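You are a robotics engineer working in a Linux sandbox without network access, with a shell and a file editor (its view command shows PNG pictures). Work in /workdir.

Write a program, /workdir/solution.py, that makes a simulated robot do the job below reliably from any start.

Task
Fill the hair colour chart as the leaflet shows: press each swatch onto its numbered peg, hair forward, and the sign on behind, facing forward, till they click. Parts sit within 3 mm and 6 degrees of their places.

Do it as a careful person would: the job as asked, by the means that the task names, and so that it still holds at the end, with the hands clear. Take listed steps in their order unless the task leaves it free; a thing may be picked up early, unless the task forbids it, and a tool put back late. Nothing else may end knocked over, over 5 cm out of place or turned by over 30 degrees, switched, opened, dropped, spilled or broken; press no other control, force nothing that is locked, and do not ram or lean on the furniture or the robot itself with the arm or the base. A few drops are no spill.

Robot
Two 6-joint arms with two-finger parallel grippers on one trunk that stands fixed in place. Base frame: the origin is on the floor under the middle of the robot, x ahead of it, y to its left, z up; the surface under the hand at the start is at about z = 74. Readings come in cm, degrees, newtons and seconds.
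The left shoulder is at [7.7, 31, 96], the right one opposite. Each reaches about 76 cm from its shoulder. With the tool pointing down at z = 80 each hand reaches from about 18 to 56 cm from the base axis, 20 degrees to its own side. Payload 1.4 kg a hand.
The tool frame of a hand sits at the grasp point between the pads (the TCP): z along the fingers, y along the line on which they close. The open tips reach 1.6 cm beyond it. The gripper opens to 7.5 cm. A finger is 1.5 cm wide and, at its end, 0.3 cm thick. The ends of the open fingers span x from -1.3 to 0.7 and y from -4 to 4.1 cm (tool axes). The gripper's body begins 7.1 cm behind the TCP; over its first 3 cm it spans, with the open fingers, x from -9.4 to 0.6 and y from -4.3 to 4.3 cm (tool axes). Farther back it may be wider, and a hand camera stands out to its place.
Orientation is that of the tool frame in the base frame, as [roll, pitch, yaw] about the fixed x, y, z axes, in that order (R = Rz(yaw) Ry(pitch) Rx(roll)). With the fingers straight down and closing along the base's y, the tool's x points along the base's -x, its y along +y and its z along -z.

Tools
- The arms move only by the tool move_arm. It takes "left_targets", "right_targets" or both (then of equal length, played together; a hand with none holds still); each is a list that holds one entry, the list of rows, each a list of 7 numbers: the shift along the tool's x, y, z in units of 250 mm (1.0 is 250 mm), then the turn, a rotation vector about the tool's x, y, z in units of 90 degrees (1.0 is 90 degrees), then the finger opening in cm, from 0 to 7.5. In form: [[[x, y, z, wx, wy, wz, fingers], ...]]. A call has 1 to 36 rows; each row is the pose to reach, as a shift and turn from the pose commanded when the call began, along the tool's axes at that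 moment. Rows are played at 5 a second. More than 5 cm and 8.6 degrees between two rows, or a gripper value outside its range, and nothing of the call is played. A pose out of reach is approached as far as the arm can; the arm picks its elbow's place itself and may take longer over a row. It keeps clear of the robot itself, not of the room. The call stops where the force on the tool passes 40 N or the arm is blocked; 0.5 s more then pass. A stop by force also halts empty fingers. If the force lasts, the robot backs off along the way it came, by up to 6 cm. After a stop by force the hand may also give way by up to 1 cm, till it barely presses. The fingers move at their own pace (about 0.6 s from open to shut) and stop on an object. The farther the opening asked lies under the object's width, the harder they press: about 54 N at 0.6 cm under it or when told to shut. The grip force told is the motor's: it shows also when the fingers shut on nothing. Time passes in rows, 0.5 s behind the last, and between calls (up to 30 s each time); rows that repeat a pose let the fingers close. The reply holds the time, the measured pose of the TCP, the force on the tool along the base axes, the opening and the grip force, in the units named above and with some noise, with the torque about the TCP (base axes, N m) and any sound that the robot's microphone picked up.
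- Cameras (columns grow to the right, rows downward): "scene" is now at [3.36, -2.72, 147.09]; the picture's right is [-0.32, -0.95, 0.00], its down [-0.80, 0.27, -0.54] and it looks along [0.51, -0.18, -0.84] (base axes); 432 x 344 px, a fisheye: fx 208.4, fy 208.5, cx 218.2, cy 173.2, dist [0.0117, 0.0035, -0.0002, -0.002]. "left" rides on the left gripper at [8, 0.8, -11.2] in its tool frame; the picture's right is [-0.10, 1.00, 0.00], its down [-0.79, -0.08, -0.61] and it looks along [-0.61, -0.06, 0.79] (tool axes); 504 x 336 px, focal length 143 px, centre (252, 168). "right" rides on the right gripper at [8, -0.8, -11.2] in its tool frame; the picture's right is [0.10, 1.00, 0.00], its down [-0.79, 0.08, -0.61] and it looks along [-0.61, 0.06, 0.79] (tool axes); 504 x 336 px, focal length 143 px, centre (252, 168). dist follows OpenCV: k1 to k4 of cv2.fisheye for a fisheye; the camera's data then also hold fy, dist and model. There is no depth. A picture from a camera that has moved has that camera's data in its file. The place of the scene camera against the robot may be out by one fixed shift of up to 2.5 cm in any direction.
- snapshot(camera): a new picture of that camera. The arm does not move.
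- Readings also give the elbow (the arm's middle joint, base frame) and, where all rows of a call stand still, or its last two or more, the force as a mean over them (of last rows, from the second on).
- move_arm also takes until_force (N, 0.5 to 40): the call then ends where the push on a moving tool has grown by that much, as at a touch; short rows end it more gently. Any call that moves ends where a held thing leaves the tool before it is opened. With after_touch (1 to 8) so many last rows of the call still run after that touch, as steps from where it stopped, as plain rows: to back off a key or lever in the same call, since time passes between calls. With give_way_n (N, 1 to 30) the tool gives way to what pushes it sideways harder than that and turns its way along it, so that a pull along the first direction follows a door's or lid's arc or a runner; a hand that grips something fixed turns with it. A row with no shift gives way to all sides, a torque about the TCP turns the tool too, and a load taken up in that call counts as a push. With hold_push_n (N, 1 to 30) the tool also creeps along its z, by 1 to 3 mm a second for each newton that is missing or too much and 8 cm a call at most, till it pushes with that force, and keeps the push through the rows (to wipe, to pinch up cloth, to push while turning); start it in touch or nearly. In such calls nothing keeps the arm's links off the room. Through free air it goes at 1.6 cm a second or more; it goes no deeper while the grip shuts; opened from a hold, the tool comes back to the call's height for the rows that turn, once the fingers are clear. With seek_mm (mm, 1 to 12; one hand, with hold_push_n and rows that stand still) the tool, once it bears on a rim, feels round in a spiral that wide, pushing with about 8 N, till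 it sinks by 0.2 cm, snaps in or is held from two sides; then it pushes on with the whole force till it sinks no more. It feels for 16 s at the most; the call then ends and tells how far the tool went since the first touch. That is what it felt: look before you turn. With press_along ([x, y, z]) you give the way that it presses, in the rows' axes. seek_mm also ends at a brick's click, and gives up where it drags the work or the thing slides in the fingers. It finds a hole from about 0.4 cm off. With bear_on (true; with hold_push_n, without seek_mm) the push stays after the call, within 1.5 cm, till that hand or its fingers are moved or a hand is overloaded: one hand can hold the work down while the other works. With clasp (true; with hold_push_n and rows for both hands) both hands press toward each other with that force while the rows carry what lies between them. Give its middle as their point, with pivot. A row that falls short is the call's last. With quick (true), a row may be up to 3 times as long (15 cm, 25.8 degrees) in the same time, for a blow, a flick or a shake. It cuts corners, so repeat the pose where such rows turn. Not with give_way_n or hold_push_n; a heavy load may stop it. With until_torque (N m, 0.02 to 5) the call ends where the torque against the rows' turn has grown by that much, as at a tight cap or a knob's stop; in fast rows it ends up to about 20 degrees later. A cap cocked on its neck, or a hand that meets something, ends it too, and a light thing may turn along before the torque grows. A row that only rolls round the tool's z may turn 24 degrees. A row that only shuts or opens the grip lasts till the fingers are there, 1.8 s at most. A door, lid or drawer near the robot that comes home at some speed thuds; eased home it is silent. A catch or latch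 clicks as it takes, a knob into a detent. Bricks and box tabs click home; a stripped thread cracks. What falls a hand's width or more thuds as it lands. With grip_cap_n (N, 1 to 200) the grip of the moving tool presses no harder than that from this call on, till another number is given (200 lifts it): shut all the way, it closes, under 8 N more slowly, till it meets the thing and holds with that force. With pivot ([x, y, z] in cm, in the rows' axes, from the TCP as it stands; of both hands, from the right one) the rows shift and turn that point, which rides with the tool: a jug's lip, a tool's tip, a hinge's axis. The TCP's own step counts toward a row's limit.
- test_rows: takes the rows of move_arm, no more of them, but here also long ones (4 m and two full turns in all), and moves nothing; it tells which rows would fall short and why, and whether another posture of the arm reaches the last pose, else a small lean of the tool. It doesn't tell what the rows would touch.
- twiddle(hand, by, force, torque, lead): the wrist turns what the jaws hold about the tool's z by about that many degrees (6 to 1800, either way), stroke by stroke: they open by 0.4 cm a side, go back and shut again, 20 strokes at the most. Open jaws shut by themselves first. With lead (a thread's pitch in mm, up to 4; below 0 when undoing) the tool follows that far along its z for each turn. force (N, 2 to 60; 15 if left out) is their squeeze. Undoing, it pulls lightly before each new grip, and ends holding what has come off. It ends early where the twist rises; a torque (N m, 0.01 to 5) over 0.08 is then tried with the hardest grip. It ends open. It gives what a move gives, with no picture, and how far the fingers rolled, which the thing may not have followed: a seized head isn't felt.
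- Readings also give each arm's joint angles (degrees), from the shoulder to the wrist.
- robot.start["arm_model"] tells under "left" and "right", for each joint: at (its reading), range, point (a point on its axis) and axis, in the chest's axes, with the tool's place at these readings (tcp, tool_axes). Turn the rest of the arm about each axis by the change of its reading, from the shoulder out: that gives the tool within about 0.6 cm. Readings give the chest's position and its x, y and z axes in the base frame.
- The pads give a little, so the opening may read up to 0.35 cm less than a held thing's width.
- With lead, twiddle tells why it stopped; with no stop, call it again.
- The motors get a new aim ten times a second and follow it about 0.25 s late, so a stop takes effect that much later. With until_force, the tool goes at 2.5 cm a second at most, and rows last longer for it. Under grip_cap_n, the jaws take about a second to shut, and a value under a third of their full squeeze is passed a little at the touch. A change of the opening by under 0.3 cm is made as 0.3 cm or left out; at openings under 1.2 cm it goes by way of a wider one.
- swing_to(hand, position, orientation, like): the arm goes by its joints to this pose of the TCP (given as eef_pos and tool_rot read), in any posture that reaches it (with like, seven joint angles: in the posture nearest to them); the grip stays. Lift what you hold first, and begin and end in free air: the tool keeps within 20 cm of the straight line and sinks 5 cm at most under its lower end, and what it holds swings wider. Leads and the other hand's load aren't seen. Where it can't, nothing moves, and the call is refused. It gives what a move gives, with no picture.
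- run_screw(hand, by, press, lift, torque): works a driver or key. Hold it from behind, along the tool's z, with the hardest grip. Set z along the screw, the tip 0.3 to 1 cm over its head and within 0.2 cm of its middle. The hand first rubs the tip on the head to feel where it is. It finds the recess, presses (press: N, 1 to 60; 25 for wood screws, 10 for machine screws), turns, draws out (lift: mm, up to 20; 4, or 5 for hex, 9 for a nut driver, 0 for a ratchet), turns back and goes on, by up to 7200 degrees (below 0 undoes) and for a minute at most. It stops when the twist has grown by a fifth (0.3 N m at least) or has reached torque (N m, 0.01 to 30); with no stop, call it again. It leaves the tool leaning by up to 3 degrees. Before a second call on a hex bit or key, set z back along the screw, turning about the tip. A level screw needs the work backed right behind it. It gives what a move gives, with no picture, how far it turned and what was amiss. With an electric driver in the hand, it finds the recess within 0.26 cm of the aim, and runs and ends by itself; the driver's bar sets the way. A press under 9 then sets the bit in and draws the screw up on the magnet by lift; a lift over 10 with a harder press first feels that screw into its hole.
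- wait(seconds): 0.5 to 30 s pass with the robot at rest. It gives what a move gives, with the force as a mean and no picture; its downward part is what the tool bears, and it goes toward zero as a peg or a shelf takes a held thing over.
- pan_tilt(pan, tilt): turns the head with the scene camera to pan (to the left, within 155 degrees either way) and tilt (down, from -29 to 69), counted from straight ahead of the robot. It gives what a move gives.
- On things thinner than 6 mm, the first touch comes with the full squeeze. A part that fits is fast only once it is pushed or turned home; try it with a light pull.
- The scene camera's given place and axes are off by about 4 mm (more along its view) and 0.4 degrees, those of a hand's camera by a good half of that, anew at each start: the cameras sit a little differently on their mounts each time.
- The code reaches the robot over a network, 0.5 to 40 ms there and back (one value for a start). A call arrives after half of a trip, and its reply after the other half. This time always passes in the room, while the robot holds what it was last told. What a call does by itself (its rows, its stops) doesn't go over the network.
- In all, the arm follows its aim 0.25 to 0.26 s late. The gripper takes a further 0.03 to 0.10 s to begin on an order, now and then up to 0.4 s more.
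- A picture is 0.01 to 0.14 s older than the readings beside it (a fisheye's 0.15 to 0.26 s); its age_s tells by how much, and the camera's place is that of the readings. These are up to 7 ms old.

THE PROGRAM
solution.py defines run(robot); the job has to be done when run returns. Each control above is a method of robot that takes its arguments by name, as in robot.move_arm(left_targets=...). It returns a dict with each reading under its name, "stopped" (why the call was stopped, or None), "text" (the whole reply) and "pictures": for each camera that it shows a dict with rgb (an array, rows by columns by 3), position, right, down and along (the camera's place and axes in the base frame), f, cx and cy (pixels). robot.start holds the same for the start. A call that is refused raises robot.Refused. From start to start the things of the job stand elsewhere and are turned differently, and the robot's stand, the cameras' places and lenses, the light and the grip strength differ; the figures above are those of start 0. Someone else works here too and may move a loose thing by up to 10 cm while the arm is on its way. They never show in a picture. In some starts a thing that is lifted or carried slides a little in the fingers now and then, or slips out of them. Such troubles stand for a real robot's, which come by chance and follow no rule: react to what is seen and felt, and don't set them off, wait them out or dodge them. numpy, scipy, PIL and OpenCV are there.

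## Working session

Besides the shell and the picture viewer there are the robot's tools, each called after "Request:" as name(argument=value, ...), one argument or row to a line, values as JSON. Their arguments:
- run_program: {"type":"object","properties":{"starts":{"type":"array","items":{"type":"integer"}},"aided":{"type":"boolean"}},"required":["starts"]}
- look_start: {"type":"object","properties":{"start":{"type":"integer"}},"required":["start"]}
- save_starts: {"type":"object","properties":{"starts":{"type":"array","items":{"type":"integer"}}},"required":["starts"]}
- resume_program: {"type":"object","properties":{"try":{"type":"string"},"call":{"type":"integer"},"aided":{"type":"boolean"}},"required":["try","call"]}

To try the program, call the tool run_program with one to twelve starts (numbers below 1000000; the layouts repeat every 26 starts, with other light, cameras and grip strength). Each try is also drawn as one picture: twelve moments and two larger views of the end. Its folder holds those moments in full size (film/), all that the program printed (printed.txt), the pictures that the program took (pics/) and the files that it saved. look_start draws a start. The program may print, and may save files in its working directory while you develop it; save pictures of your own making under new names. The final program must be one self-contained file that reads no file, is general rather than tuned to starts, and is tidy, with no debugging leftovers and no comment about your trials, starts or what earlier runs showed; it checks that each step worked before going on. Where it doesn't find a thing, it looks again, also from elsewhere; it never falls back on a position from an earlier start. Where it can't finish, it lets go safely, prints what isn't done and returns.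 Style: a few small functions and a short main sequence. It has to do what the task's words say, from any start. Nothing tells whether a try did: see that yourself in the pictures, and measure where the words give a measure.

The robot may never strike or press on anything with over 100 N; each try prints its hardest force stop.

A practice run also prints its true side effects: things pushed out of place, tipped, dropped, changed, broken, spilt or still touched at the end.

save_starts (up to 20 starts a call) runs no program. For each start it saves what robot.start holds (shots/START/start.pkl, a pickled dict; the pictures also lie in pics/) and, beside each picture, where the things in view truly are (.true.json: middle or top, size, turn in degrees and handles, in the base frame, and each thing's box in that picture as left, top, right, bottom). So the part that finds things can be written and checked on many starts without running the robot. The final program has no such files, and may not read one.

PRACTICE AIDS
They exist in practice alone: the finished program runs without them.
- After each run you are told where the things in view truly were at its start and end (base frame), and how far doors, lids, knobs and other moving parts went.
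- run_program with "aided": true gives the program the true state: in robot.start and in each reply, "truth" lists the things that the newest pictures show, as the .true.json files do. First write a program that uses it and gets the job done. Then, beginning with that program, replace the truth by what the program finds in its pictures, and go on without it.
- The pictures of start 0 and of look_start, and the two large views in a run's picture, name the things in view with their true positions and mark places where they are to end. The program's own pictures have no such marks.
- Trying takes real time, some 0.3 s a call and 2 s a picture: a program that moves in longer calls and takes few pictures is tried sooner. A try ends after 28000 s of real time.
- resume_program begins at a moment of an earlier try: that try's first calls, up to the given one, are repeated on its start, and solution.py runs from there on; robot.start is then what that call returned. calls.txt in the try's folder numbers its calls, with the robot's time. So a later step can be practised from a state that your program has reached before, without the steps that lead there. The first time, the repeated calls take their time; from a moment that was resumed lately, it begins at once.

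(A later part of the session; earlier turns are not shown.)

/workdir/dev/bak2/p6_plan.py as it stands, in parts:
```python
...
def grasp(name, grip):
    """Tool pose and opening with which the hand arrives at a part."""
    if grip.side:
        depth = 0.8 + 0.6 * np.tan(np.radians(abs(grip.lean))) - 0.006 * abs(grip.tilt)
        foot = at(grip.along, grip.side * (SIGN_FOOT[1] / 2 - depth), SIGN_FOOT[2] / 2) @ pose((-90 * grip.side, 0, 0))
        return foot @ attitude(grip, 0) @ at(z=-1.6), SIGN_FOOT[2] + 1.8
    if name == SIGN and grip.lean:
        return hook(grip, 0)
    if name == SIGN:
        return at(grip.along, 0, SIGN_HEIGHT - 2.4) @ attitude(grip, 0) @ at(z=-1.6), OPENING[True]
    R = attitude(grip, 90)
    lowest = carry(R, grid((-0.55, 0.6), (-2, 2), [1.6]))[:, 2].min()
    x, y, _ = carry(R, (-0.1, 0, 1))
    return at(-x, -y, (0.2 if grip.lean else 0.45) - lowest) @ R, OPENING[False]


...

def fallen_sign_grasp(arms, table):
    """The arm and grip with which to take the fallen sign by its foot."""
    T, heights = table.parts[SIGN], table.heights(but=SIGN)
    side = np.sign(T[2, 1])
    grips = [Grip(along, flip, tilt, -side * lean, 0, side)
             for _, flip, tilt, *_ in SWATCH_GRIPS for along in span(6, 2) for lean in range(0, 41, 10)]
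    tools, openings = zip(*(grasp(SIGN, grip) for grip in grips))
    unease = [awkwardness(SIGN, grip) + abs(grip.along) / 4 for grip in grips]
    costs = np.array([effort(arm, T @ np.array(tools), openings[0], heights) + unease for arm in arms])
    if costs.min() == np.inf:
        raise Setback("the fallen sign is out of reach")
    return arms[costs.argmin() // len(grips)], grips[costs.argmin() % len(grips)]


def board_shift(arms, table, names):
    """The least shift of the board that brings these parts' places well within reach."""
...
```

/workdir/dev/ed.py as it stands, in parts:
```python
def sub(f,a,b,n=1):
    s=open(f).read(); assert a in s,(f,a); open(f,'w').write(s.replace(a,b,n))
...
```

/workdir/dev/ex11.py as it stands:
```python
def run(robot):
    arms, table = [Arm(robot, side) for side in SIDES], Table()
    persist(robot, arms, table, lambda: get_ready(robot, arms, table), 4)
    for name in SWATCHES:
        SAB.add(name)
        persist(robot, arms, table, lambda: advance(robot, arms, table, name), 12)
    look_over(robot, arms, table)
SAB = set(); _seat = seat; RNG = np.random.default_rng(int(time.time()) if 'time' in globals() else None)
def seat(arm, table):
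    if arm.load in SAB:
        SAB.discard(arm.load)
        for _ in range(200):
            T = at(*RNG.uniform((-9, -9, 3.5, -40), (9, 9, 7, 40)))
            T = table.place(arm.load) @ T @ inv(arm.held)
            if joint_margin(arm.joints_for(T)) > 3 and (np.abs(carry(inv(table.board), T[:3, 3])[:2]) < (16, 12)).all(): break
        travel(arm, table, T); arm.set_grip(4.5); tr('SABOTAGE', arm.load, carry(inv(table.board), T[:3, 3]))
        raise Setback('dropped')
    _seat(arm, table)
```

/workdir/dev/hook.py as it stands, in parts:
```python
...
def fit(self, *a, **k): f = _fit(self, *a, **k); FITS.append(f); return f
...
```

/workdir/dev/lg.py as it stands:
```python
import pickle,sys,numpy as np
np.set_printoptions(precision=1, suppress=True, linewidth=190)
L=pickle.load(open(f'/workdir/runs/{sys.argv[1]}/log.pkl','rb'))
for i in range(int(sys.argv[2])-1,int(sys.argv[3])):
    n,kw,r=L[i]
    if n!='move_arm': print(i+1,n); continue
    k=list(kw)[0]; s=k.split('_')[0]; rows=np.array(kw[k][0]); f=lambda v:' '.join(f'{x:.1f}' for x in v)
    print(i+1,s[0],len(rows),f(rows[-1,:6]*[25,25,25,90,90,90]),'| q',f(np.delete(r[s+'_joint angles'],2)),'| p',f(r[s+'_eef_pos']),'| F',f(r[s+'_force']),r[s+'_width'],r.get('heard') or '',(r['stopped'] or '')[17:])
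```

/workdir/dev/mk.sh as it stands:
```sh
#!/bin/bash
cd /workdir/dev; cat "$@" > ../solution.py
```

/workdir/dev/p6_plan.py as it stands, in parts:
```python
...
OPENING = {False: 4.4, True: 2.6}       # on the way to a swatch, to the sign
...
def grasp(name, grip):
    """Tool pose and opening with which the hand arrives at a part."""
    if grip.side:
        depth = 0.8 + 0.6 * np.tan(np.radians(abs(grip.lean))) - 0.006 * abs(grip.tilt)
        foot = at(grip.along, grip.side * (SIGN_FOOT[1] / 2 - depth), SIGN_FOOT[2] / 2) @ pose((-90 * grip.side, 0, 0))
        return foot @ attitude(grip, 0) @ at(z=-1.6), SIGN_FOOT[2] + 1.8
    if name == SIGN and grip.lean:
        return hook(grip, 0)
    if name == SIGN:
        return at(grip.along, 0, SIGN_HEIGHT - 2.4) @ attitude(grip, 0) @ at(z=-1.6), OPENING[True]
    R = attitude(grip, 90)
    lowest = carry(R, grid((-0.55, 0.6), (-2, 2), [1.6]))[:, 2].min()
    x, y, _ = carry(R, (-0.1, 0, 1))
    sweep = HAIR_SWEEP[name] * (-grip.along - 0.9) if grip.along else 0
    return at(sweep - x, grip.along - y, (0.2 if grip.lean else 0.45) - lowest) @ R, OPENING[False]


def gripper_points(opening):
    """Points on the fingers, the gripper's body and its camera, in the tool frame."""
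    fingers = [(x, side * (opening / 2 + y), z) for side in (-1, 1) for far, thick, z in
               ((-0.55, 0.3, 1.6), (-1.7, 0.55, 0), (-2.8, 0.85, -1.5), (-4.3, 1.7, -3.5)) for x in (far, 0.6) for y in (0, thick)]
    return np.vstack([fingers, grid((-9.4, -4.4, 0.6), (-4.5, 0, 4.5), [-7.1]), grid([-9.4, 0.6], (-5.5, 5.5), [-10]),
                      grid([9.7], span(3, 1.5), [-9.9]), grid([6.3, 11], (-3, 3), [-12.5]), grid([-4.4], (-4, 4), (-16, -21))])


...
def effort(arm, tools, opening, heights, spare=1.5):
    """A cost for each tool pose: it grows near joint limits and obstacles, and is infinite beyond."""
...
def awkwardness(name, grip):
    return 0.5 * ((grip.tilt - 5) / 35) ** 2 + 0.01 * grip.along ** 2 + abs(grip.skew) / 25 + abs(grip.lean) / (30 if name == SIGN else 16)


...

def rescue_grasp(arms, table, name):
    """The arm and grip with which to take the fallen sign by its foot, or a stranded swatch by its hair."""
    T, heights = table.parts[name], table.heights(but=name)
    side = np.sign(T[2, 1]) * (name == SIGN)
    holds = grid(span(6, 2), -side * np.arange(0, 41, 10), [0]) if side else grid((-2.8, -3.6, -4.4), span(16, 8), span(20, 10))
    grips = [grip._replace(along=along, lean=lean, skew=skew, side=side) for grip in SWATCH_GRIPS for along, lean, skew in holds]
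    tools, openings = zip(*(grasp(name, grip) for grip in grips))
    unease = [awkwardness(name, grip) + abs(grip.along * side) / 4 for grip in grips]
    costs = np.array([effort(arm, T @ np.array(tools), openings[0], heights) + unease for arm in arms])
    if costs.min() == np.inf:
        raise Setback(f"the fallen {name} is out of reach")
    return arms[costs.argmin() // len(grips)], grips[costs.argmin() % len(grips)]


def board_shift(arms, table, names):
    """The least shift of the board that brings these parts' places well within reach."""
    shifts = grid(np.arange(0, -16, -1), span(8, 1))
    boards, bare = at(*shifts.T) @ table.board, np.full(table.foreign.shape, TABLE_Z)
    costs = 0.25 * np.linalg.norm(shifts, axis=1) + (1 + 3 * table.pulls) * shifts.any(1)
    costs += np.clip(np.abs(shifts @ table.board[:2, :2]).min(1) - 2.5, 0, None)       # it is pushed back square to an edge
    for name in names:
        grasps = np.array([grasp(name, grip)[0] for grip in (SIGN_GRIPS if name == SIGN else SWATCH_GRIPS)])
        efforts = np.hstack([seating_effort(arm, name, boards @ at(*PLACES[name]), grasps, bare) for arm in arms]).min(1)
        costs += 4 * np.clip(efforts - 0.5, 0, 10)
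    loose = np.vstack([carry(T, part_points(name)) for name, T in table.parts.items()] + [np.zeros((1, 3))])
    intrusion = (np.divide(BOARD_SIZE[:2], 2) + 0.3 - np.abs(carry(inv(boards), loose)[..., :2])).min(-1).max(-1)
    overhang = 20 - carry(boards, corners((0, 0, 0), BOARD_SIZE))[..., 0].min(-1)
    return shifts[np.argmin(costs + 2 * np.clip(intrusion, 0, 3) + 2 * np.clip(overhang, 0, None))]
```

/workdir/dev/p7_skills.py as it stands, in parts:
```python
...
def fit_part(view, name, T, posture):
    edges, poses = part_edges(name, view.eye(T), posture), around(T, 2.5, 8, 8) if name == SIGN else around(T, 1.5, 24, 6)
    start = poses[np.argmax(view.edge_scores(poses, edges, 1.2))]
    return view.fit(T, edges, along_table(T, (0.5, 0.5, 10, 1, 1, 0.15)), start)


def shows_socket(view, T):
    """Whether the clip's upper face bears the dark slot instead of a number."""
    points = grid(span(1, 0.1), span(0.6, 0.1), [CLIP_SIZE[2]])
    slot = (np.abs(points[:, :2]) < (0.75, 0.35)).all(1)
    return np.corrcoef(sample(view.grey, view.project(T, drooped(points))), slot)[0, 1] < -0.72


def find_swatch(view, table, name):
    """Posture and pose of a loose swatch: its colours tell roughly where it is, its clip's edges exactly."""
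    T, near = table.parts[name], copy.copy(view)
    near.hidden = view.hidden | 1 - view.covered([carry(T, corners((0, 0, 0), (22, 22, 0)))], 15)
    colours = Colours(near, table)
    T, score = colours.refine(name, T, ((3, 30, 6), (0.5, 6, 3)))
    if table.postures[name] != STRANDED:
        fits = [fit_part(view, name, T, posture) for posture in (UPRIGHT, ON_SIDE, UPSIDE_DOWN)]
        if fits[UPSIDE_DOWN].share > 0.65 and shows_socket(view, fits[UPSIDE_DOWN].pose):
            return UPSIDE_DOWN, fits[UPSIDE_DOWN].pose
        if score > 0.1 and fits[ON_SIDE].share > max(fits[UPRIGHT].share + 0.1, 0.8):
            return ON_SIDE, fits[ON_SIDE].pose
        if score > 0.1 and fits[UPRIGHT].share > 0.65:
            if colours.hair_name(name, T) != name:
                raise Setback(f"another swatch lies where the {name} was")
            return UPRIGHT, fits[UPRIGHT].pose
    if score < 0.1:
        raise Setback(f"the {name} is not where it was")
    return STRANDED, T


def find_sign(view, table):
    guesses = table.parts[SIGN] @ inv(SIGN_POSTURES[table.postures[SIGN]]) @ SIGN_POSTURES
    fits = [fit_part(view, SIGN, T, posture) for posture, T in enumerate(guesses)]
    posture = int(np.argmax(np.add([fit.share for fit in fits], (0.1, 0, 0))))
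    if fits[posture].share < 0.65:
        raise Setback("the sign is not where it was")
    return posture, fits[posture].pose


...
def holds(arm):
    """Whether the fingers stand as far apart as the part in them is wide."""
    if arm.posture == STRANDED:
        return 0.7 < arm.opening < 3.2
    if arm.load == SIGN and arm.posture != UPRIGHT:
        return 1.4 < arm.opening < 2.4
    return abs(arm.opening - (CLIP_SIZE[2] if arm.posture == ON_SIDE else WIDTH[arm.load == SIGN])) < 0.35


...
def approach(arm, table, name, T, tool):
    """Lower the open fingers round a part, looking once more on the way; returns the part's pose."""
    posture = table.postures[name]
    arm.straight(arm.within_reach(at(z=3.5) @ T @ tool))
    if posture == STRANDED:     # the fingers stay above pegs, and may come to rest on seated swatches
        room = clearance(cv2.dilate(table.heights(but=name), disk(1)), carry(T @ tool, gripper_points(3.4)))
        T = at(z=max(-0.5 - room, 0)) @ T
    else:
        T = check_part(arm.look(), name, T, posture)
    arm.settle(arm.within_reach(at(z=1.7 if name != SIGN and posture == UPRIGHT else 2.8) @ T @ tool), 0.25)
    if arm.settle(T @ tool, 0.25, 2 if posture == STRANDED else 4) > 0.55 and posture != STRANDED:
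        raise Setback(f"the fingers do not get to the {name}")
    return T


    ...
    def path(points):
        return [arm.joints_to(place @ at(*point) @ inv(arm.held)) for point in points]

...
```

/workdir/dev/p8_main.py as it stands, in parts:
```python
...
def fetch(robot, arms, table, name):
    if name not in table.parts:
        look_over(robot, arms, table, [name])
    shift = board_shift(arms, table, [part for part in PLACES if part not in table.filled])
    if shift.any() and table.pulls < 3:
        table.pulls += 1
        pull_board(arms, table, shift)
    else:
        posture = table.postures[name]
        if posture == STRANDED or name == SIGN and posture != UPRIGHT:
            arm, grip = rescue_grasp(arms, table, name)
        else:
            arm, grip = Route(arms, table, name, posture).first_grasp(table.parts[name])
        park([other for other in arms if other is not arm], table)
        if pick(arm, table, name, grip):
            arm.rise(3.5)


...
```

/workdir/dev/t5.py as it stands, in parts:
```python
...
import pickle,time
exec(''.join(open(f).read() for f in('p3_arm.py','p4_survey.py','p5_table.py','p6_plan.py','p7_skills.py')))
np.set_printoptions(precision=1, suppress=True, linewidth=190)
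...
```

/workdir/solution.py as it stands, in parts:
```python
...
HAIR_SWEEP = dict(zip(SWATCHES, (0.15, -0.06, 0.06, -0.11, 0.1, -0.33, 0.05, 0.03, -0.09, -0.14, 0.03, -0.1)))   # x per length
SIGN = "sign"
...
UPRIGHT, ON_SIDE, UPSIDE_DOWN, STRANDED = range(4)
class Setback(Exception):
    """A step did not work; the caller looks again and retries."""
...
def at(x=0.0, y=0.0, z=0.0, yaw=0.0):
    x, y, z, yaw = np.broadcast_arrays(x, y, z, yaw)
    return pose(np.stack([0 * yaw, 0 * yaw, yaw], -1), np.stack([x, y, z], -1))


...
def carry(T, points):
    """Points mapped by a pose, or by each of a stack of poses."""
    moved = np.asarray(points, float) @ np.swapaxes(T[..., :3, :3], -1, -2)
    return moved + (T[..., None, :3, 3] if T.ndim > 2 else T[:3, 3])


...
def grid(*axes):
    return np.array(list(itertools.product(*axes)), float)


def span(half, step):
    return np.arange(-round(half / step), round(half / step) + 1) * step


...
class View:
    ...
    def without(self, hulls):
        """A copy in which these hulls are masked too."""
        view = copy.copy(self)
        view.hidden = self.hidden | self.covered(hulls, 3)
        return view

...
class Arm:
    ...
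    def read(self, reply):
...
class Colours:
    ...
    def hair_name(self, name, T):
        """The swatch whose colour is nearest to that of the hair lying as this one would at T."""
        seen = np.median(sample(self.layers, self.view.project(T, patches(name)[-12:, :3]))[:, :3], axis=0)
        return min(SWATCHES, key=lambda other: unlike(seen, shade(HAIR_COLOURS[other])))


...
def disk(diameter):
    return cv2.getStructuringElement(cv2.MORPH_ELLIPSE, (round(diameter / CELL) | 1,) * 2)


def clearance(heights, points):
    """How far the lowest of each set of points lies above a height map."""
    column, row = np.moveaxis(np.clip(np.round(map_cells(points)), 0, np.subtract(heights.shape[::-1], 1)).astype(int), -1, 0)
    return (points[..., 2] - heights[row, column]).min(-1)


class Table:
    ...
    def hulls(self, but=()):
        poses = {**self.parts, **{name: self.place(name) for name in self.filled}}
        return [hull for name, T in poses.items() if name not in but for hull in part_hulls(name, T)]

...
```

```bash
cd /workdir/dev; cat ed.py; cat > /tmp/e.py <<'E'
import sys; sys.path.insert(0,'/workdir/dev')
from ed import *
sub('p6_plan.py','''    sweep = HAIR_SWEEP[name] * (-grip.along - 0.9) if grip.along else 0
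    return at(sweep - x, grip.along - y, (0.2 if grip.lean else 0.45) - lowest) @ R, OPENING[False]''','''    return at(-x, -y, (0.2 if grip.lean else 0.45) - lowest) @ R, OPENING[False]''')
s=open('p6_plan.py').read(); a=s.index('def rescue_grasp'); b=s.index('def board_shift')
s=s[:a]+'''def fallen_sign_grasp(arms, table):
    """The arm and grip with which to take the fallen sign by its foot."""
    T, heights = table.parts[SIGN], table.heights(but=SIGN)
    side = np.sign(T[2, 1])
    grips = [grip._replace(along=along, lean=-side * lean, side=side)
             for grip in SWATCH_GRIPS for along, lean in grid(span(6, 2), np.arange(0, 41, 10))]
    tools, openings = zip(*(grasp(SIGN, grip) for grip in grips))
    unease = [awkwardness(SIGN, grip) + abs(grip.along) / 4 for grip in grips]
    costs = np.array([effort(arm, T @ np.array(tools), openings[0], heights) + unease for arm in arms])
    if costs.min() == np.inf:
        raise Setback("the fallen sign is out of reach")
    return arms[costs.argmin() // len(grips)], grips[costs.argmin() % len(grips)]


'''+s[b:]
open('p6_plan.py','w').write(s)
sub('p8_main.py','''        if posture == STRANDED or name == SIGN and posture != UPRIGHT:
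            arm, grip = rescue_grasp(arms, table, name)''','''        if name == SIGN and posture != UPRIGHT:
            arm, grip = fallen_sign_grasp(arms, table)''')
s=open('p7_skills.py').read(); a=s.index('    if table.postures[name] != STRANDED:\n        fits'); b=s.index('def find_sign')
s=s[:a]+'''    fits = [fit_part(view.without(table.hulls(but=table.parts)), name, T, posture) for posture in (UPRIGHT, ON_SIDE, UPSIDE_DOWN)]
    if table.postures[name] != STRANDED:
        if fits[UPSIDE_DOWN].share > 0.65 and shows_socket(view, fits[UPSIDE_DOWN].pose):
            return UPSIDE_DOWN, fits[UPSIDE_DOWN].pose
        if score > 0.1 and fits[ON_SIDE].share > max(fits[UPRIGHT].share + 0.1, 0.8):
            return ON_SIDE, fits[ON_SIDE].pose
        if score > 0.1 and fits[UPRIGHT].share > 0.65:
            if colours.hair_name(name, T) != name:
                raise Setback(f"another swatch lies where the {name} was")
            return UPRIGHT, fits[UPRIGHT].pose
    if score < 0.1:
        raise Setback(f"the {name} is not where it was")
    best = max(fits, key=lambda fit: fit.count)
    return STRANDED, best.pose if best.count > 16 else T


'''+s[b:]
open('p7_skills.py','w').write(s)
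sub('p7_skills.py','''    if posture == STRANDED:     # the fingers stay above pegs, and may come to rest on seated swatches
        room = clearance(cv2.dilate(table.heights(but=name), disk(1)), carry(T @ tool, gripper_points(3.4)))
        T = at(z=max(-0.5 - room, 0)) @ T
''','''    if posture == STRANDED:     # the fingers stay above the pegs, and may come to rest on other swatches
        T = at(z=0.25) @ T
''')
sub('p7_skills.py','return 0.7 < arm.opening < 3.2','return 1.2 < arm.opening < 3.1')
E
python /tmp/e.py; grep -n "rescue_grasp" *.py; ./mk.sh p[1-8]_*.py ex11.py hook.py; python -c "import ast;ast.parse(open('/workdir/solution.py').read())"
```

```text
def sub(f,a,b,n=1):
    s=open(f).read(); assert a in s,(f,a); open(f,'w').write(s.replace(a,b,n))
def between(f,a,b,new):
    s=open(f).read(); i=s.index(a); j=s.index(b,i) if b else len(s); open(f,'w').write(s[:i]+new+s[j:])
```

Request:
run_program(
  starts=[18,19],
  aided=true,
)

```text
start 18: the program ran to its end; ended at 2459 s after 1376 calls; force stops 0; side effects: none; picture: runs/029_start18/film.png
truly, at the start (base frame, cm): colour chart board middle [41.8, -10.9, 75.1], turned -175.0 degrees; rose pink hair swatch middle [39.0, 6.0, 74.9], turned -74.0 degrees; copper hair swatch middle [44.5, 15.7, 74.9], turned -63.0 degrees; teal hair swatch middle [37.4, 27.2, 74.9], turned -87.0 degrees; platinum hair swatch middle [59.6, 8.4, 74.9], turned 115.0 degrees; cherry red hair swatch middle [59.3, 15.5, 74.9], turned -82.0 degrees; black hair swatch middle [54.7, 24.7, 74.9], turned -164.0 degrees; moss green hair swatch middle [44.5, -31.6, 74.9], turned -72.0 degrees; golden hair swatch middle [46.7, -37.6, 74.9], turned -99.0 degrees; violet hair swatch middle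 [48.1, -48.6, 74.9], turned 22.0 degrees; chestnut hair swatch middle [60.0, -32.3, 74.9], turned 102.0 degrees; ink blue hair swatch middle [60.5, -39.1, 74.9], turned -83.0 degrees; slate grey hair swatch middle [68.5, -45.8, 74.9], turned 93.0 degrees; hair colour sign middle [70.1, -23.7, 77.4], turned -86.0 degrees
truly, at the end (base frame, cm): colour chart board middle [41.8, -10.9, 75.1], turned -175.0 degrees; rose pink hair swatch middle [48.6, -3.9, 76.3], turned -176.0 degrees; copper hair swatch middle [44.4, -13.7, 76.3], turned -175.0 degrees; teal hair swatch middle [33.9, -5.1, 76.3], turned -175.0 degrees; platinum hair swatch middle [34.6, -14.4, 76.3], turned -174.0 degrees; cherry red hair swatch middle [53.5, -3.5, 76.3], turned -176.0 degrees; black hair swatch middle [54.2, -12.9, 76.3], turned -174.0 degrees; moss green hair swatch middle [19.9, -8.6, 74.5], turned -6.0 degrees; golden hair swatch middle [39.5, -14.1, 76.3], turned -174.0 degrees; violet hair swatch middle [35.5, 6.6, 74.9], turned 179.0 degrees; chestnut hair swatch middle [42.1, -6.7, 76.3], turned -178.0 degrees; ink blue hair swatch middle [38.8, -4.7, 76.3], turned -175.0 degrees; slate grey hair swatch middle [29.4, -32.2, 75.4], turned -89.0 degrees; hair colour sign middle [70.1, -23.7, 77.4], turned -86.0 degrees

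start 19: the program ran to its end; ended at 1945 s after 1167 calls; force stops 0; side effects: none; picture: runs/029_start19/film.png
truly, at the start (base frame, cm): colour chart board middle [39.1, -1.0, 75.1], turned 172.0 degrees; rose pink hair swatch middle [43.7, 20.9, 74.9], turned -37.0 degrees; copper hair swatch middle [46.7, 27.9, 74.9], turned -90.0 degrees; teal hair swatch middle [36.0, 29.0, 74.9], turned -79.0 degrees; platinum hair swatch middle [52.8, 20.0, 74.9], turned -106.0 degrees; cherry red hair swatch middle [56.5, 26.2, 74.9], turned -88.0 degrees; black hair swatch middle [47.7, 34.9, 74.9], turned 138.0 degrees; moss green hair swatch middle [45.5, -20.3, 74.9], turned -112.0 degrees; golden hair swatch middle [34.0, -22.2, 74.9], turned -75.0 degrees; violet hair swatch middle [48.6, -35.5, 74.9], turned 177.0 degrees; chestnut hair swatch middle [56.6, -21.6, 74.9], turned -103.0 degrees; ink blue hair swatch middle [64.2, -29.9, 74.9], turned 85.0 degrees; slate grey hair swatch middle [57.9, -36.8, 74.9], turned -75.0 degrees; hair colour sign middle [70.5, -17.9, 77.4], turned -121.0 degrees
truly, at the end (base frame, cm): colour chart board middle [39.0, 5.9, 75.1], turned 170.0 degrees; rose pink hair swatch middle [47.3, 10.9, 76.3], turned 170.0 degrees; copper hair swatch middle [40.8, 2.5, 76.3], turned 171.0 degrees; teal hair swatch middle [21.6, 11.3, 74.9], turned 173.0 degrees; platinum hair swatch middle [19.1, 5.4, 74.5], turned 7.0 degrees; cherry red hair swatch middle [52.2, 10.0, 76.3], turned 170.0 degrees; black hair swatch middle [50.5, 0.8, 76.3], turned 170.0 degrees; moss green hair swatch middle [28.1, 14.3, 76.3], turned 169.0 degrees; golden hair swatch middle [43.3, 44.8, 74.9], turned 113.0 degrees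; violet hair swatch middle [42.5, 11.8, 76.3], turned 170.0 degrees; chestnut hair swatch middle [45.7, 1.6, 76.3], turned 170.0 degrees; ink blue hair swatch middle [37.8, 12.6, 76.3], turned 169.0 degrees; slate grey hair swatch middle [26.4, 5.1, 76.3], turned 170.0 degrees; hair colour sign middle [70.5, -17.6, 77.4], turned -122.0 degrees
```

```bash
cd /workdir/runs; grep -E "PICK|ROLL|part |survey|!!|SABOT|STAGE|PRESS|held|HEARD None" 029_start18/trace.txt | cut -c1-200 | awk '/SABOTAGE chestnut/,/SABOTAGE copper/' | head -50
```

```text
186 SABOTAGE chestnut [1.37 0.78 6.81]
186 !! Looking again: dropped
193 survey [ 42.2  -11.49] -176 missing [] tilted [('chestn', [40.7, -9.6, 76.8], 8)] off ['chestnut', 'slate grey']
193 PICK chestnut right (0, 0, 5, 0, 0, 0)
197  part ['0.27/8', '0.38/9', '0.33/10'] [ 1.   -0.12  0.46  0.  ] POSTURE3 true[  42.24  -11.97   75.9  -147.  ] tilt 8
201 !! Looking again: the fingers missed the chestnut
209 survey [ 42.2  -11.49] -176 missing [] tilted [('chestn', [40.7, -9.6, 76.8], 8)] off ['chestnut', 'slate grey']
209 PICK chestnut right (0, 0, 5, 0, 0, 0)
213  part ['0.43/13', '0.46/11', '0.40/12'] [-1.    0.03  0.37  0.  ] POSTURE3 true[  42.24  -11.97   75.9  -147.  ] tilt 8
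217 !! Looking again: the fingers missed the chestnut
225 survey [ 42.2  -11.49] -176 missing [] tilted [('chestn', [40.7, -9.6, 76.8], 8)] off ['chestnut', 'slate grey']
225 PICK chestnut right (0, 0, 5, 0, 0, 0)
229  part ['0.33/10', '0.46/11', '0.27/8'] [-1.    0.06 -0.23  0.  ] POSTURE3 true[  42.24  -11.97   75.9  -147.  ] tilt 8
233 !! Looking again: the fingers missed the chestnut
241 survey [ 42.2  -11.49] -176 missing [] tilted [('chestn', [40.7, -9.6, 76.8], 8)] off ['chestnut', 'slate grey']
241 PICK chestnut right (0, 0, 5, 0, 0, 0)
245  part ['0.60/18', '0.29/7', '0.30/9'] [29.95 -1.71 -0.36 -0.03] POSTURE3 true[  42.24  -11.97   75.9  -147.  ] tilt 8
251 !! Looking again: the fingers missed the chestnut
259 survey [ 42.2  -11.49] -176 missing [] tilted [('chestn', [40.7, -9.6, 76.8], 8)] off ['chestnut', 'slate grey']
259 PICK chestnut right (0, 0, 5, 0, 0, 0)
263  part ['0.27/8', '0.38/9', '0.23/7'] [ 1.   -0.18  0.68  0.  ] POSTURE3 true[  42.24  -11.97   75.9  -147.  ] tilt 8
267 !! Looking again: the fingers missed the chestnut
275 survey [ 42.2  -11.49] -176 missing [] tilted [('chestn', [40.7, -9.6, 76.8], 8)] off ['chestnut', 'slate grey']
275 PICK chestnut right (0, 0, 5, 0, 0, 0)
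279  part ['0.30/9', '0.54/13', '0.30/9'] [-1.    0.06 -0.23  0.  ] POSTURE3 true[  42.24  -11.97   75.9  -147.  ] tilt 8
283 !! Looking again: the fingers missed the chestnut
291 survey [ 42.19 -11.49] -176 missing [] tilted [('chestn', [40.7, -9.6, 76.8], 8)] off ['chestnut', 'slate grey']
291 PICK chestnut right (0, 0, 5, 0, 0, 0)
295  part ['0.37/11', '0.46/11', '0.37/11'] [ 8.   -0.6  -0.04  0.  ] POSTURE3 true[  42.24  -11.97   75.9  -147.  ] tilt 8
299 !! Looking again: the fingers missed the chestnut
307 survey [ 42.2  -11.49] -176 missing [] tilted [('chestn', [40.7, -9.6, 76.8], 8)] off ['chestnut', 'slate grey']
307 PICK chestnut right (0, 0, 5, 0, 0, 0)
311  part ['0.17/5', '0.38/9', '0.33/10'] [-6.    0.6  -0.05  0.  ] POSTURE3 true[  42.24  -11.97   75.9  -147.  ] tilt 8
315 !! Looking again: the fingers missed the chestnut
323 survey [ 42.2  -11.49] -176 missing [] tilted [('chestn', [40.7, -9.6, 76.8], 8)] off ['chestnut', 'slate grey']
323 PICK chestnut right (0, 0, 5, 0, 0, 0)
327  part ['0.37/11', '0.42/10', '0.23/7'] [ 6.   -0.6  -0.02  0.  ] POSTURE3 true[  42.24  -11.97   75.9  -147.  ] tilt 8
331 !! Looking again: the fingers missed the chestnut
339 survey [ 42.2  -11.49] -176 missing [] tilted [('chestn', [40.7, -9.6, 76.8], 8)] off ['chestnut', 'slate grey']
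339 PICK chestnut right (0, 0, 5, 0, 0, 0)
343  part ['0.40/12', '0.33/8', '0.40/12'] [-2.    0.13 -0.1   0.  ] POSTURE3 true[  42.24  -11.97   75.9  -147.  ] tilt 8
348 !! Looking again: the fingers missed the chestnut
356 survey [ 42.2  -11.49] -176 missing [] tilted [('chestn', [40.7, -9.6, 76.8], 8)] off ['chestnut', 'slate grey']
356 PICK copper left (0, 0, 5, 0, 0, 0)
359  part ['1.00/30', '0.88/21', '1.00/30'] [ 4.3  -0.16 -0.3  -0.01]  
367  held 2.53 [ 0.15 -0.   -0.    0.    0.09  0.13]
368 STAGE copper [33.  3.] 180
376 PICK copper right (0, 180, 5, 0, 0, 0)
380  part ['1.00/30', '0.92/22', '0.70/21'] [ 0.53  0.14 -0.08  0.23]  
389  held 2.53 [ 0.26  0.   -0.   -0.    0.16 -0.04]
```

```bash
cd /workdir/dev; cat vw.py t1.py; python lg.py 029_start18 197 201; python t1.py 60 029_start18:197,213,229,245
```

```text
"""dev: load views of a run"""
from lay import *
import pickle,os
exec(''.join(open('/workdir/dev/'+f).read() for f in('p3_arm.py','p4_survey.py','p5_table.py','p6_plan.py','p7_skills.py')))
from PIL import Image
np.set_printoptions(precision=2, suppress=True, linewidth=190)
def views(run):
    V=pickle.load(open(f'/workdir/runs/{run}/views.pkl','rb'))
    files=sorted((f for f in os.listdir(f'/workdir/runs/{run}/pics') if f.endswith('.json') and 'scene' not in f and 'true' not in f and int(f.split('_')[0])>0),key=lambda f:int(f.split('_')[0]))
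    for d,f in zip(V,files): d['run']=run; d['k']=int(f.split('_')[0]); assert d['side'] in f
    return V
def pic(run,n,side):
    b=f"/workdir/runs/{run}/pics/{n:03d}_{side}"; p=json.load(open(b+'.json')); p['rgb']=np.array(Image.open(b+'.png').convert('RGB')); return p
def load(d,masked=True):
    v=View(pic(d['run'],d['k'],d['side']),d['camera'])
    return v.without([carry(d['tool'],h) for h in gripper_hulls(d['opening'])]) if masked else v
def tthing(d,name): return [t for t in d['truth'] if name in t['name']][0]
def tpose(d,name):
    t=tthing(d,name); return at(*t['centre'],t['yaw'])@(at(0,0,.3) if name=='board' else at(0,0,-3.4) if name=='sign' else at(0,2.82,-.9))
def crop(v,T,edges,half=40,k=4,text='',centre=(0,0,.9),gain=1.):
    c=np.round(v.project(T,[centre])[0]).astype(int); im=cv2.getRectSubPix(np.clip(v.rgb*gain,0,255).astype(np.uint8),(2*half+1,)*2,tuple(map(float,c))); im=cv2.resize(im,None,fx=k,fy=k,interpolation=cv2.INTER_CUBIC)
    for T2,E,col in edges:
        px=v.project(T2,E[:,:3])
        for p,s in zip(px,v.shows(px)): cv2.circle(im,tuple(map(int,(p-c+half+.5)*k)),1,col if s else (0,0,255),-1)
    im=np.ascontiguousarray(im[::-1,::-1,::-1]); cv2.putText(im,text,(2,12),0,.4,(0,255,255)); return im
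def sheet(ims,cols):
    ims=ims+[ims[0]*0]*(-len(ims)%cols); cv2.imwrite('/tmp/a.png',np.vstack([np.hstack(ims[i:i+cols]) for i in range(0,len(ims),cols)]))
from vw import *
# t1.py half run:n,n ...
ims=[]; half=int(sys.argv[1])
for a in sys.argv[2:]:
  run,ns=a.split(':'); ns=[int(n) for n in ns.split(',')]
  for d in views(run):
    if d['n'] in ns:
        v=load(d); name=d['load'] or d['name']
        if name is None: continue
        T=d['tool']@d['held'] if d['load'] else d['parts'][name]; E=part_edges(name,v.eye(T))
        ims.append(crop(v,T,[(T,E,(255,0,0))],half,380/(2*half+1),f"{run[4:]} {d['n']} {name}",gain=1.3))
sheet(ims,4)
197 snapshot
198 r 3 -0.4 0.6 4.4 -1.4 -0.4 -1.6 | q 40.8 38.6 92.0 49.1 83.4 -81.0 | p 38.1 -5.4 80.8 | F 0.9 -0.7 0.5 4.42  
199 r 1 0.2 -0.0 0.4 0.0 -0.0 0.2 | q 40.8 39.1 92.4 48.2 83.4 -81.1 | p 38.1 -5.5 80.3 | F 0.1 0.3 0.8 4.42  
200 r 2 0.4 0.0 2.8 -0.0 0.0 0.4 | q 40.7 42.0 94.5 43.1 83.2 -81.0 | p 38.1 -5.5 77.5 | F -0.7 -0.1 1.3 4.42  
201 r 4 -0.0 -0.3 -0.6 0.7 0.2 -0.0 | q 40.7 42.0 94.6 43.0 83.3 -81.0 | p 38.1 -5.5 77.5 | F 0.0 0.6 -0.2 0.0  
```

View /tmp/a.png

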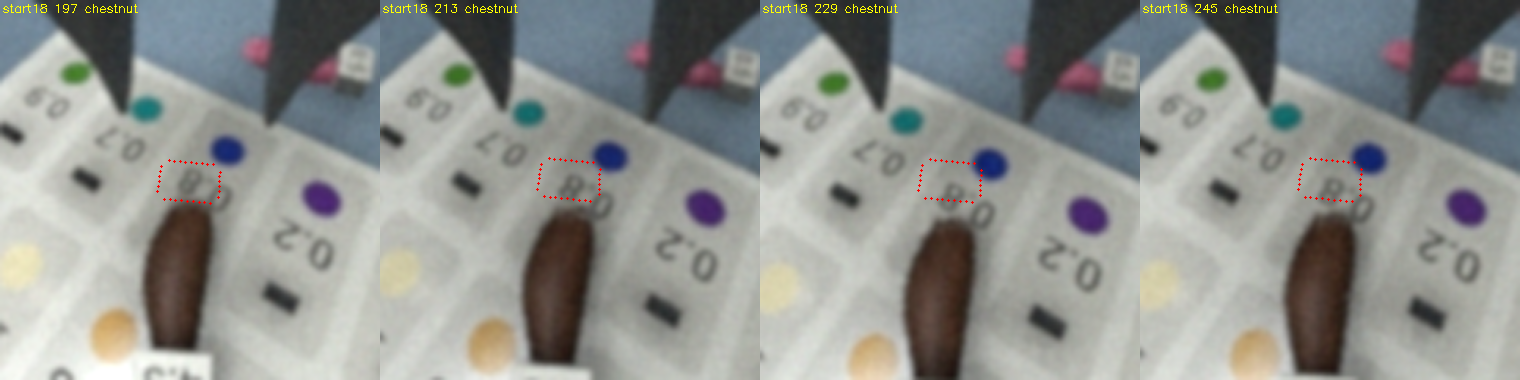

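```bash
cd /workdir/runs; f(){ grep -E "PICK|ROLL|part |survey|!!|SABOT|STAGE|PRESS|held|HEARD None|BOARD" $1/trace.txt | sed -E 's/survey \[[^]]*\] -?[0-9]+/survey/; s/Looking again: //; s/ off .*//' | cut -c1-150 | awk "/SABOTAGE $2/,/SABOTAGE $3/" | head -$4; echo; }; f 029_start18 "slate" "cherry" 34; f 029_start18 "violet" "ink" 30;  f 029_start18 "moss" "xxx" 12
```

```text
658 SABOTAGE slate grey [15.41  7.44  7.4 ]
658 !! dropped
665 survey missing [] tilted [('slate ', [22.2, -14.6, 74.5], 170)]
665 PICK slate grey right (0, 180, 5, -16, 0, 0)
668  part ['1.00/30', '0.38/9', '0.93/28'] [-15.19   0.48   0.34   0.19] POSTURE2 true[ 22.83 -11.85  73.6  -13.  ] tilt 170
668 PICK slate grey right (0, 180, 25, -16, 20, 0)
671  part ['0.90/27', '0.54/13', '1.00/30'] [-0.38 -0.08  0.01  0.04] POSTURE2 true[ 22.83 -11.85  73.6  -13.  ] tilt 170
680  held 2.59 [-3.23 -0.    0.    0.   -0.18 -0.22]
681 ROLL slate grey 2 [ 33. -33.  74.] 0 [ 22.  64. 108.  70.  63. -28.]
691 survey missing [] tilted [('slate ', [22.0, -21.6, 74.5], 170)]
691 PICK slate grey right (0, 0, -25, -8, 0, 0)
694  part ['1.00/30', '0.75/18', '1.00/30'] [-14.62   0.19  -0.06   0.13] POSTURE2 true[ 21.13 -18.92  73.6   18.  ] tilt 170
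694 PICK slate grey right (0, 0, -25, -8, 0, 0)
697  part ['1.00/30', '0.75/18', '1.00/30'] [-0.48 -0.04  0.03  0.12] POSTURE2 true[ 21.13 -18.92  73.6   18.  ] tilt 170
705  held 2.53 [ 0.11 -0.    0.    0.    0.09  0.04]
706 ROLL slate grey 2 [ 39. -42.  74.] 120 [-36.  33. 146. -55. -63. -32.]
716 survey missing [] tilted [('slate ', [38.3, -39.3, 75.1], 112)]
716 PICK slate grey right (0, 0, -5, 0, 0, 0)
719  part ['0.50/15', '0.92/22', '0.67/20'] [-28.35   1.07  -1.13   0.04] POSTURE1 true[ 40.49 -37.53  74.2  -51.  ] tilt 112
719 PICK slate grey right (0, 180, 25, 0, 0, 0)
723  part ['0.60/18', '0.54/13', '0.40/12'] [22.22 -0.01 -1.07 -0.1 ] POSTURE3 true[ 40.49 -37.53  74.2  -51.  ] tilt 112
723 PICK slate grey right (0, 0, -5, 0, 0, 0)
727  part ['0.70/21', '0.88/21', '0.67/20'] [-21.09   0.08   1.49   0.01] POSTURE3 true[ 40.49 -37.53  74.2  -51.  ] tilt 112
734  held 1.73 [-0.   -0.    0.    0.   -0.01  0.09]
735 STAGE slate grey [ 30. -30.] 0
743 PICK cherry red left (0, 0, 30, 0, 0, 0)
747  part ['1.00/30', '0.83/20', '0.70/21'] [ 0.97 -0.08  0.54 -0.03]  
755  held 2.53 [ 0.34  0.   -0.   -0.    0.16  0.3 ]
756 STAGE cherry red [33.  3.] -150
763 PICK cherry red right (0, 0, -15, 0, 0, 0)
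766  part ['1.00/30', '0.79/19', '1.00/30'] [ 0.51  0.04 -0.19  0.18]  
776  held 2.53 [-0.07 -0.    0.    0.    0.01  0.02]
779 SABOTAGE cherry red [-7.23  1.23  7.22]

929 SABOTAGE violet [5.9  3.01 6.75]
929 !! dropped
937 survey missing [] tilted [('violet', [37.0, -7.6, 76.0], 167), ('slate ', [29.4, -32.2, 75.4], 90)]
937 PICK violet right (0, 180, 5, 0, 0, 0)
940  part ['0.30/9', '0.46/11', '0.33/10'] [-26.     1.79  -0.93   0.  ] POSTURE3 true[35.55 -5.18 75.1  31.  ] tilt 167
944 !! the fingers missed the violet
951 survey missing ['violet'] tilted [('violet', [37.0, -7.6, 76.0], 167), ('slate ', [29.4, -32.2, 75.4], 90)]
960 survey missing [] tilted [('violet', [37.0, -7.6, 76.0], 167), ('slate ', [29.4, -32.2, 75.4], 90)]
960 PICK violet left (0, 0, 25, 0, 20, 0)
964  part ['1.00/17', '0.73/8', '1.00/17'] [-19.32   1.13   0.21   0.03] POSTURE3 true[35.68 -5.11 75.1  28.  ] tilt 167
974  held 2.88 [ 0.11 -0.    0.    0.    0.06  0.03]
975 STAGE violet [42.  6.] 150
986 survey missing [] tilted [('violet', [43.3, 8.3, 74.5], 170), ('slate ', [29.4, -32.2, 75.4], 90)]
986 PICK violet right (0, 180, 25, 0, 0, 0)
989  part ['1.00/30', '0.71/17', '1.00/30'] [-6.58  0.23  0.61  0.25] POSTURE2 true[ 45.52  10.04  73.6  -52.  ] tilt 170
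991 PICK violet left (0, 180, 25, 0, 0, 0)
994  part ['0.70/21', '0.75/18', '1.00/30'] [-0.41 -0.03 -0.06 -0.06] POSTURE2 true[ 45.52  10.04  73.6  -52.  ] tilt 170
1002  held 2.53 [-0.26 -0.   -0.    0.    0.03  0.1 ]
1003 ROLL violet 2 [36. 42. 74.] 30 [ 44.  63.  99.  65.  68. -45.]
1013 survey missing [] tilted [('slate ', [29.4, -32.2, 75.4], 90)]
1013 PICK violet left (0, 180, 5, 0, 0, 0)
1016  part ['1.00/30', '0.83/20', '0.93/28'] [3.12 0.15 0.07 0.01]  
1024  held 2.53 [-0.09  0.   -0.   -0.   -0.06  0.1 ]
1025 STAGE violet [33.  3.] 120
1032 PICK violet right (0, 180, -5, 0, 0, 0)
1035  part ['1.00/30', '0.79/19', '0.70/21'] [0.55 0.14 0.1  0.23]  
1043  held 2.53 [-0.37  0.   -0.   -0.   -0.18  0.14]
1076 STAGE violet [36.  3.] 180
1081 PICK ink blue right (0, 0, 30, 0, 0, 0)
1084  part ['1.00/30', '0.75/18', '0.83/25'] [3.95 0.1  0.12 0.16]  

1332 SABOTAGE moss green [15.19 -2.37  6.62]
1332 !! dropped
1340 survey missing ['moss green'] tilted [('moss g', [19.9, -8.6, 74.5], 170), ('slate ', [29.4, -32.2, 75.4], 90)]
1349 !! the head camera does not find moss green
1352 survey missing ['moss green'] tilted [('moss g', [19.9, -8.6, 74.5], 170), ('slate ', [29.4, -32.2, 75.4], 90)]
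1355 survey missing [] tilted [('moss g', [19.9, -8.6, 74.5], 170), ('slate ', [29.4, -32.2, 75.4], 90)]
1355 !! no grasp brings the moss green to its place
1358 survey missing [] tilted [('moss g', [19.9, -8.6, 74.5], 170), ('slate ', [29.4, -32.2, 75.4], 90)]
1358 !! no grasp brings the moss green to its place
1361 survey missing [] tilted [('moss g', [19.9, -8.6, 74.5], 170), ('slate ', [29.4, -32.2, 75.4], 90)]
1361 !! no grasp brings the moss green to its place
1364 survey missing [] tilted [('moss g', [19.9, -8.6, 74.5], 170), ('slate ', [29.4, -32.2, 75.4], 90)]
```

```bash
cd /workdir/runs; f(){ grep -E "PICK|ROLL|part |survey|!!|SABOT|STAGE|PRESS|held|HEARD None|BOARD" $1/trace.txt | sed -E 's/survey \[[^]]*\] -?[0-9]+/survey/; s/Looking again: //; s/ off .*//' | cut -c1-150 | awk "/SABOTAGE $2/,/SABOTAGE $3/" | head -$4; echo; }; f 029_start19 "golden" "plat" 30; f 029_start19 "plat" "slate" 8;  f 029_start19 "teal" "moss" 12; grep survey 029_start19/trace.txt | cut -c1-40 | awk '{print $1,$3,$4,$5}' | tr '\n' ';'
```

```text
422 SABOTAGE golden [-4.39  5.01  6.49]
422 !! dropped
429 survey missing [] tilted [('golden', [43.3, 3.6, 77.2], 19)]
429 PICK golden left (0, 0, 5, 16, 0, 0)
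432  part ['0.80/8', '0.91/10', '0.79/11'] [-20.     1.6    0.37   0.  ] POSTURE3 true[ 42.81   0.82  76.3  170.  ] tilt 19
439  held 1.68 [ 0.37  0.    0.   -0.    0.14 -2.18]
440 STAGE golden [45. 30.] 180
451 survey missing [] tilted [('golden', [46.4, 34.8, 75.2], 119)]
451 PICK golden left (0, 0, 5, 0, 0, 0)
454  part ['0.40/12', '0.88/21', '0.53/16'] [-12.19  -0.25   0.06   0.08] POSTURE1 true[45.34 37.41 74.3  22.  ] tilt 119
454 PICK golden left (0, 180, 25, 0, 0, 0)
458  part ['0.60/18', '0.62/15', '0.57/17'] [44.04  0.66  0.64  0.03] POSTURE3 true[45.34 37.41 74.3  22.  ] tilt 119
458 PICK golden left (0, 0, 5, 0, 0, 0)
462  part ['0.67/20', '0.88/21', '0.80/24'] [-56.2    0.03  -0.35   0.04] POSTURE3 true[45.34 37.41 74.3  22.  ] tilt 119
469  held 1.74 [ 0.03 -0.   -0.    0.    0.11  0.52]
470 STAGE golden [45. 30.] 180
481 survey missing [] tilted [('golden', [45.4, 33.6, 75.4], 90)]
481 PICK golden left (0, 0, 5, 0, 0, 0)
484  part ['0.70/21', '1.00/24', '0.70/21'] [-16.17   0.26  -0.07  -0.03] POSTURE1 true[ 48.22  33.6   74.5  -90.  ] tilt 90
484 PICK golden left (0, 180, 25, 0, 0, 0)
488  part ['0.50/15', '1.00/24', '0.47/14'] [ 0.89  0.08 -0.02  0.12] POSTURE1 true[ 48.22  33.6   74.5  -90.  ] tilt 90
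496  held 1.74 [-0.22 -0.   -0.    0.   -0.07  0.21]
497 ROLL golden 1 [39. 42. 74.] 120 [ 46.  59.  91.  45.  68. -47.]
501 PICK platinum left (0, 0, 15, 0, 0, 0)
504  part ['1.00/30', '0.83/20', '1.00/30'] [-4.96 -0.13 -0.17  0.09]  
512  held 2.52 [-0.03  0.   -0.   -0.   -0.1  -0.11]
515 SABOTAGE platinum [15.64  5.63  7.65]

515 SABOTAGE platinum [15.64  5.63  7.65]
515 !! dropped
523 survey missing [] tilted [('platin', [20.4, 5.9, 74.5], 170)]
523 !! no grasp brings the platinum to its place
526 survey missing [] tilted [('platin', [20.4, 5.9, 74.5], 170)]
526 !! no grasp brings the platinum to its place
529 survey missing [] tilted [('platin', [20.4, 5.9, 74.5], 170)]
529 !! no grasp brings the platinum to its place

943 SABOTAGE teal [14.73 -0.21  6.52]
943 !! dropped
950 survey missing [] tilted [('teal h', [22.8, 11.6, 75.6], 30), ('platin', [20.3, 5.9, 74.5], 170)]
950 PICK teal left (0, 180, -15, -8, 0, 0)
953   SETBACK in find_part the teal is not where it was share 0.63/19
953 !! the teal is not where it was
960 survey missing [] tilted [('teal h', [22.8, 11.6, 75.6], 30), ('platin', [20.3, 5.9, 74.5], 170)]
960 PICK teal left (0, 180, -15, -8, 0, 0)
963   SETBACK in find_part the teal is not where it was share 0.60/18
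963 !! the teal is not where it was
970 survey missing [] tilted [('teal h', [22.8, 11.6, 75.6], 30), ('platin', [20.3, 5.9, 74.5], 170)]
970 PICK teal left (0, 180, -15, -8, 0, 0)

7 [38.46 -1.94] 172;83 [38.46 -1.94] 172;124 [38.46 -1.94] 172;157 [38.3 4.93] 170;178 [38.29 4.93] 170;247 [38.29 4.93] 170;270 [38.3 4.94] 170;322 [38.3 4.95] 170;339 [38.29 4.94] 170;359 [38.3 4.94] 170;429 [38.29 4.94] 170;451 [38.3 4.94] 170;481 [38.3 4.94] 170;523 [38.3 4.94] 170;526 [38.3 4.94] 170;529 [38.3 4.94] 170;532 [38.3 4.94] 170;535 [38.3 4.94] 170;538 [38.3 4.94] 170;541 [38.3 4.94] 170;544 [38.3 4.94] 170;547 [38.3 4.94] 170;550 [38.3 4.94] 170;590 [38.3 4.94] 170;610 [38.3 4.94] 170;666 [38.3 4.94] 170;686 [38.3 4.94] 170;734 [38.3 4.93] 170;757 [38.3 4.94] 170;809 [38.29 4.93] 170;829 [38.3 4.93] 170;880 [38.3 4.93] 170;900 [38.31 4.93] 170;950 [38.31 4.92] 170;960 [38.3 4.93] 170;970 [38.31 4.92] 170;980 [38.3 4.92] 170;990 [38.31 4.92] 170;1000 [38.31 4.92] 170;1010 [38.31 4.93] 170;1020 [38.31 4.92] 170;1030 [38.3 4.92] 170;1040 [38.3 4.92] 170;1050 [38.31 4.92] 170;1097 [38.31 4.92] 170;1112 [38.31 4.93] 170;1134 [38.32 4.93] 170;1167 [38.31 4.93] 170;
```

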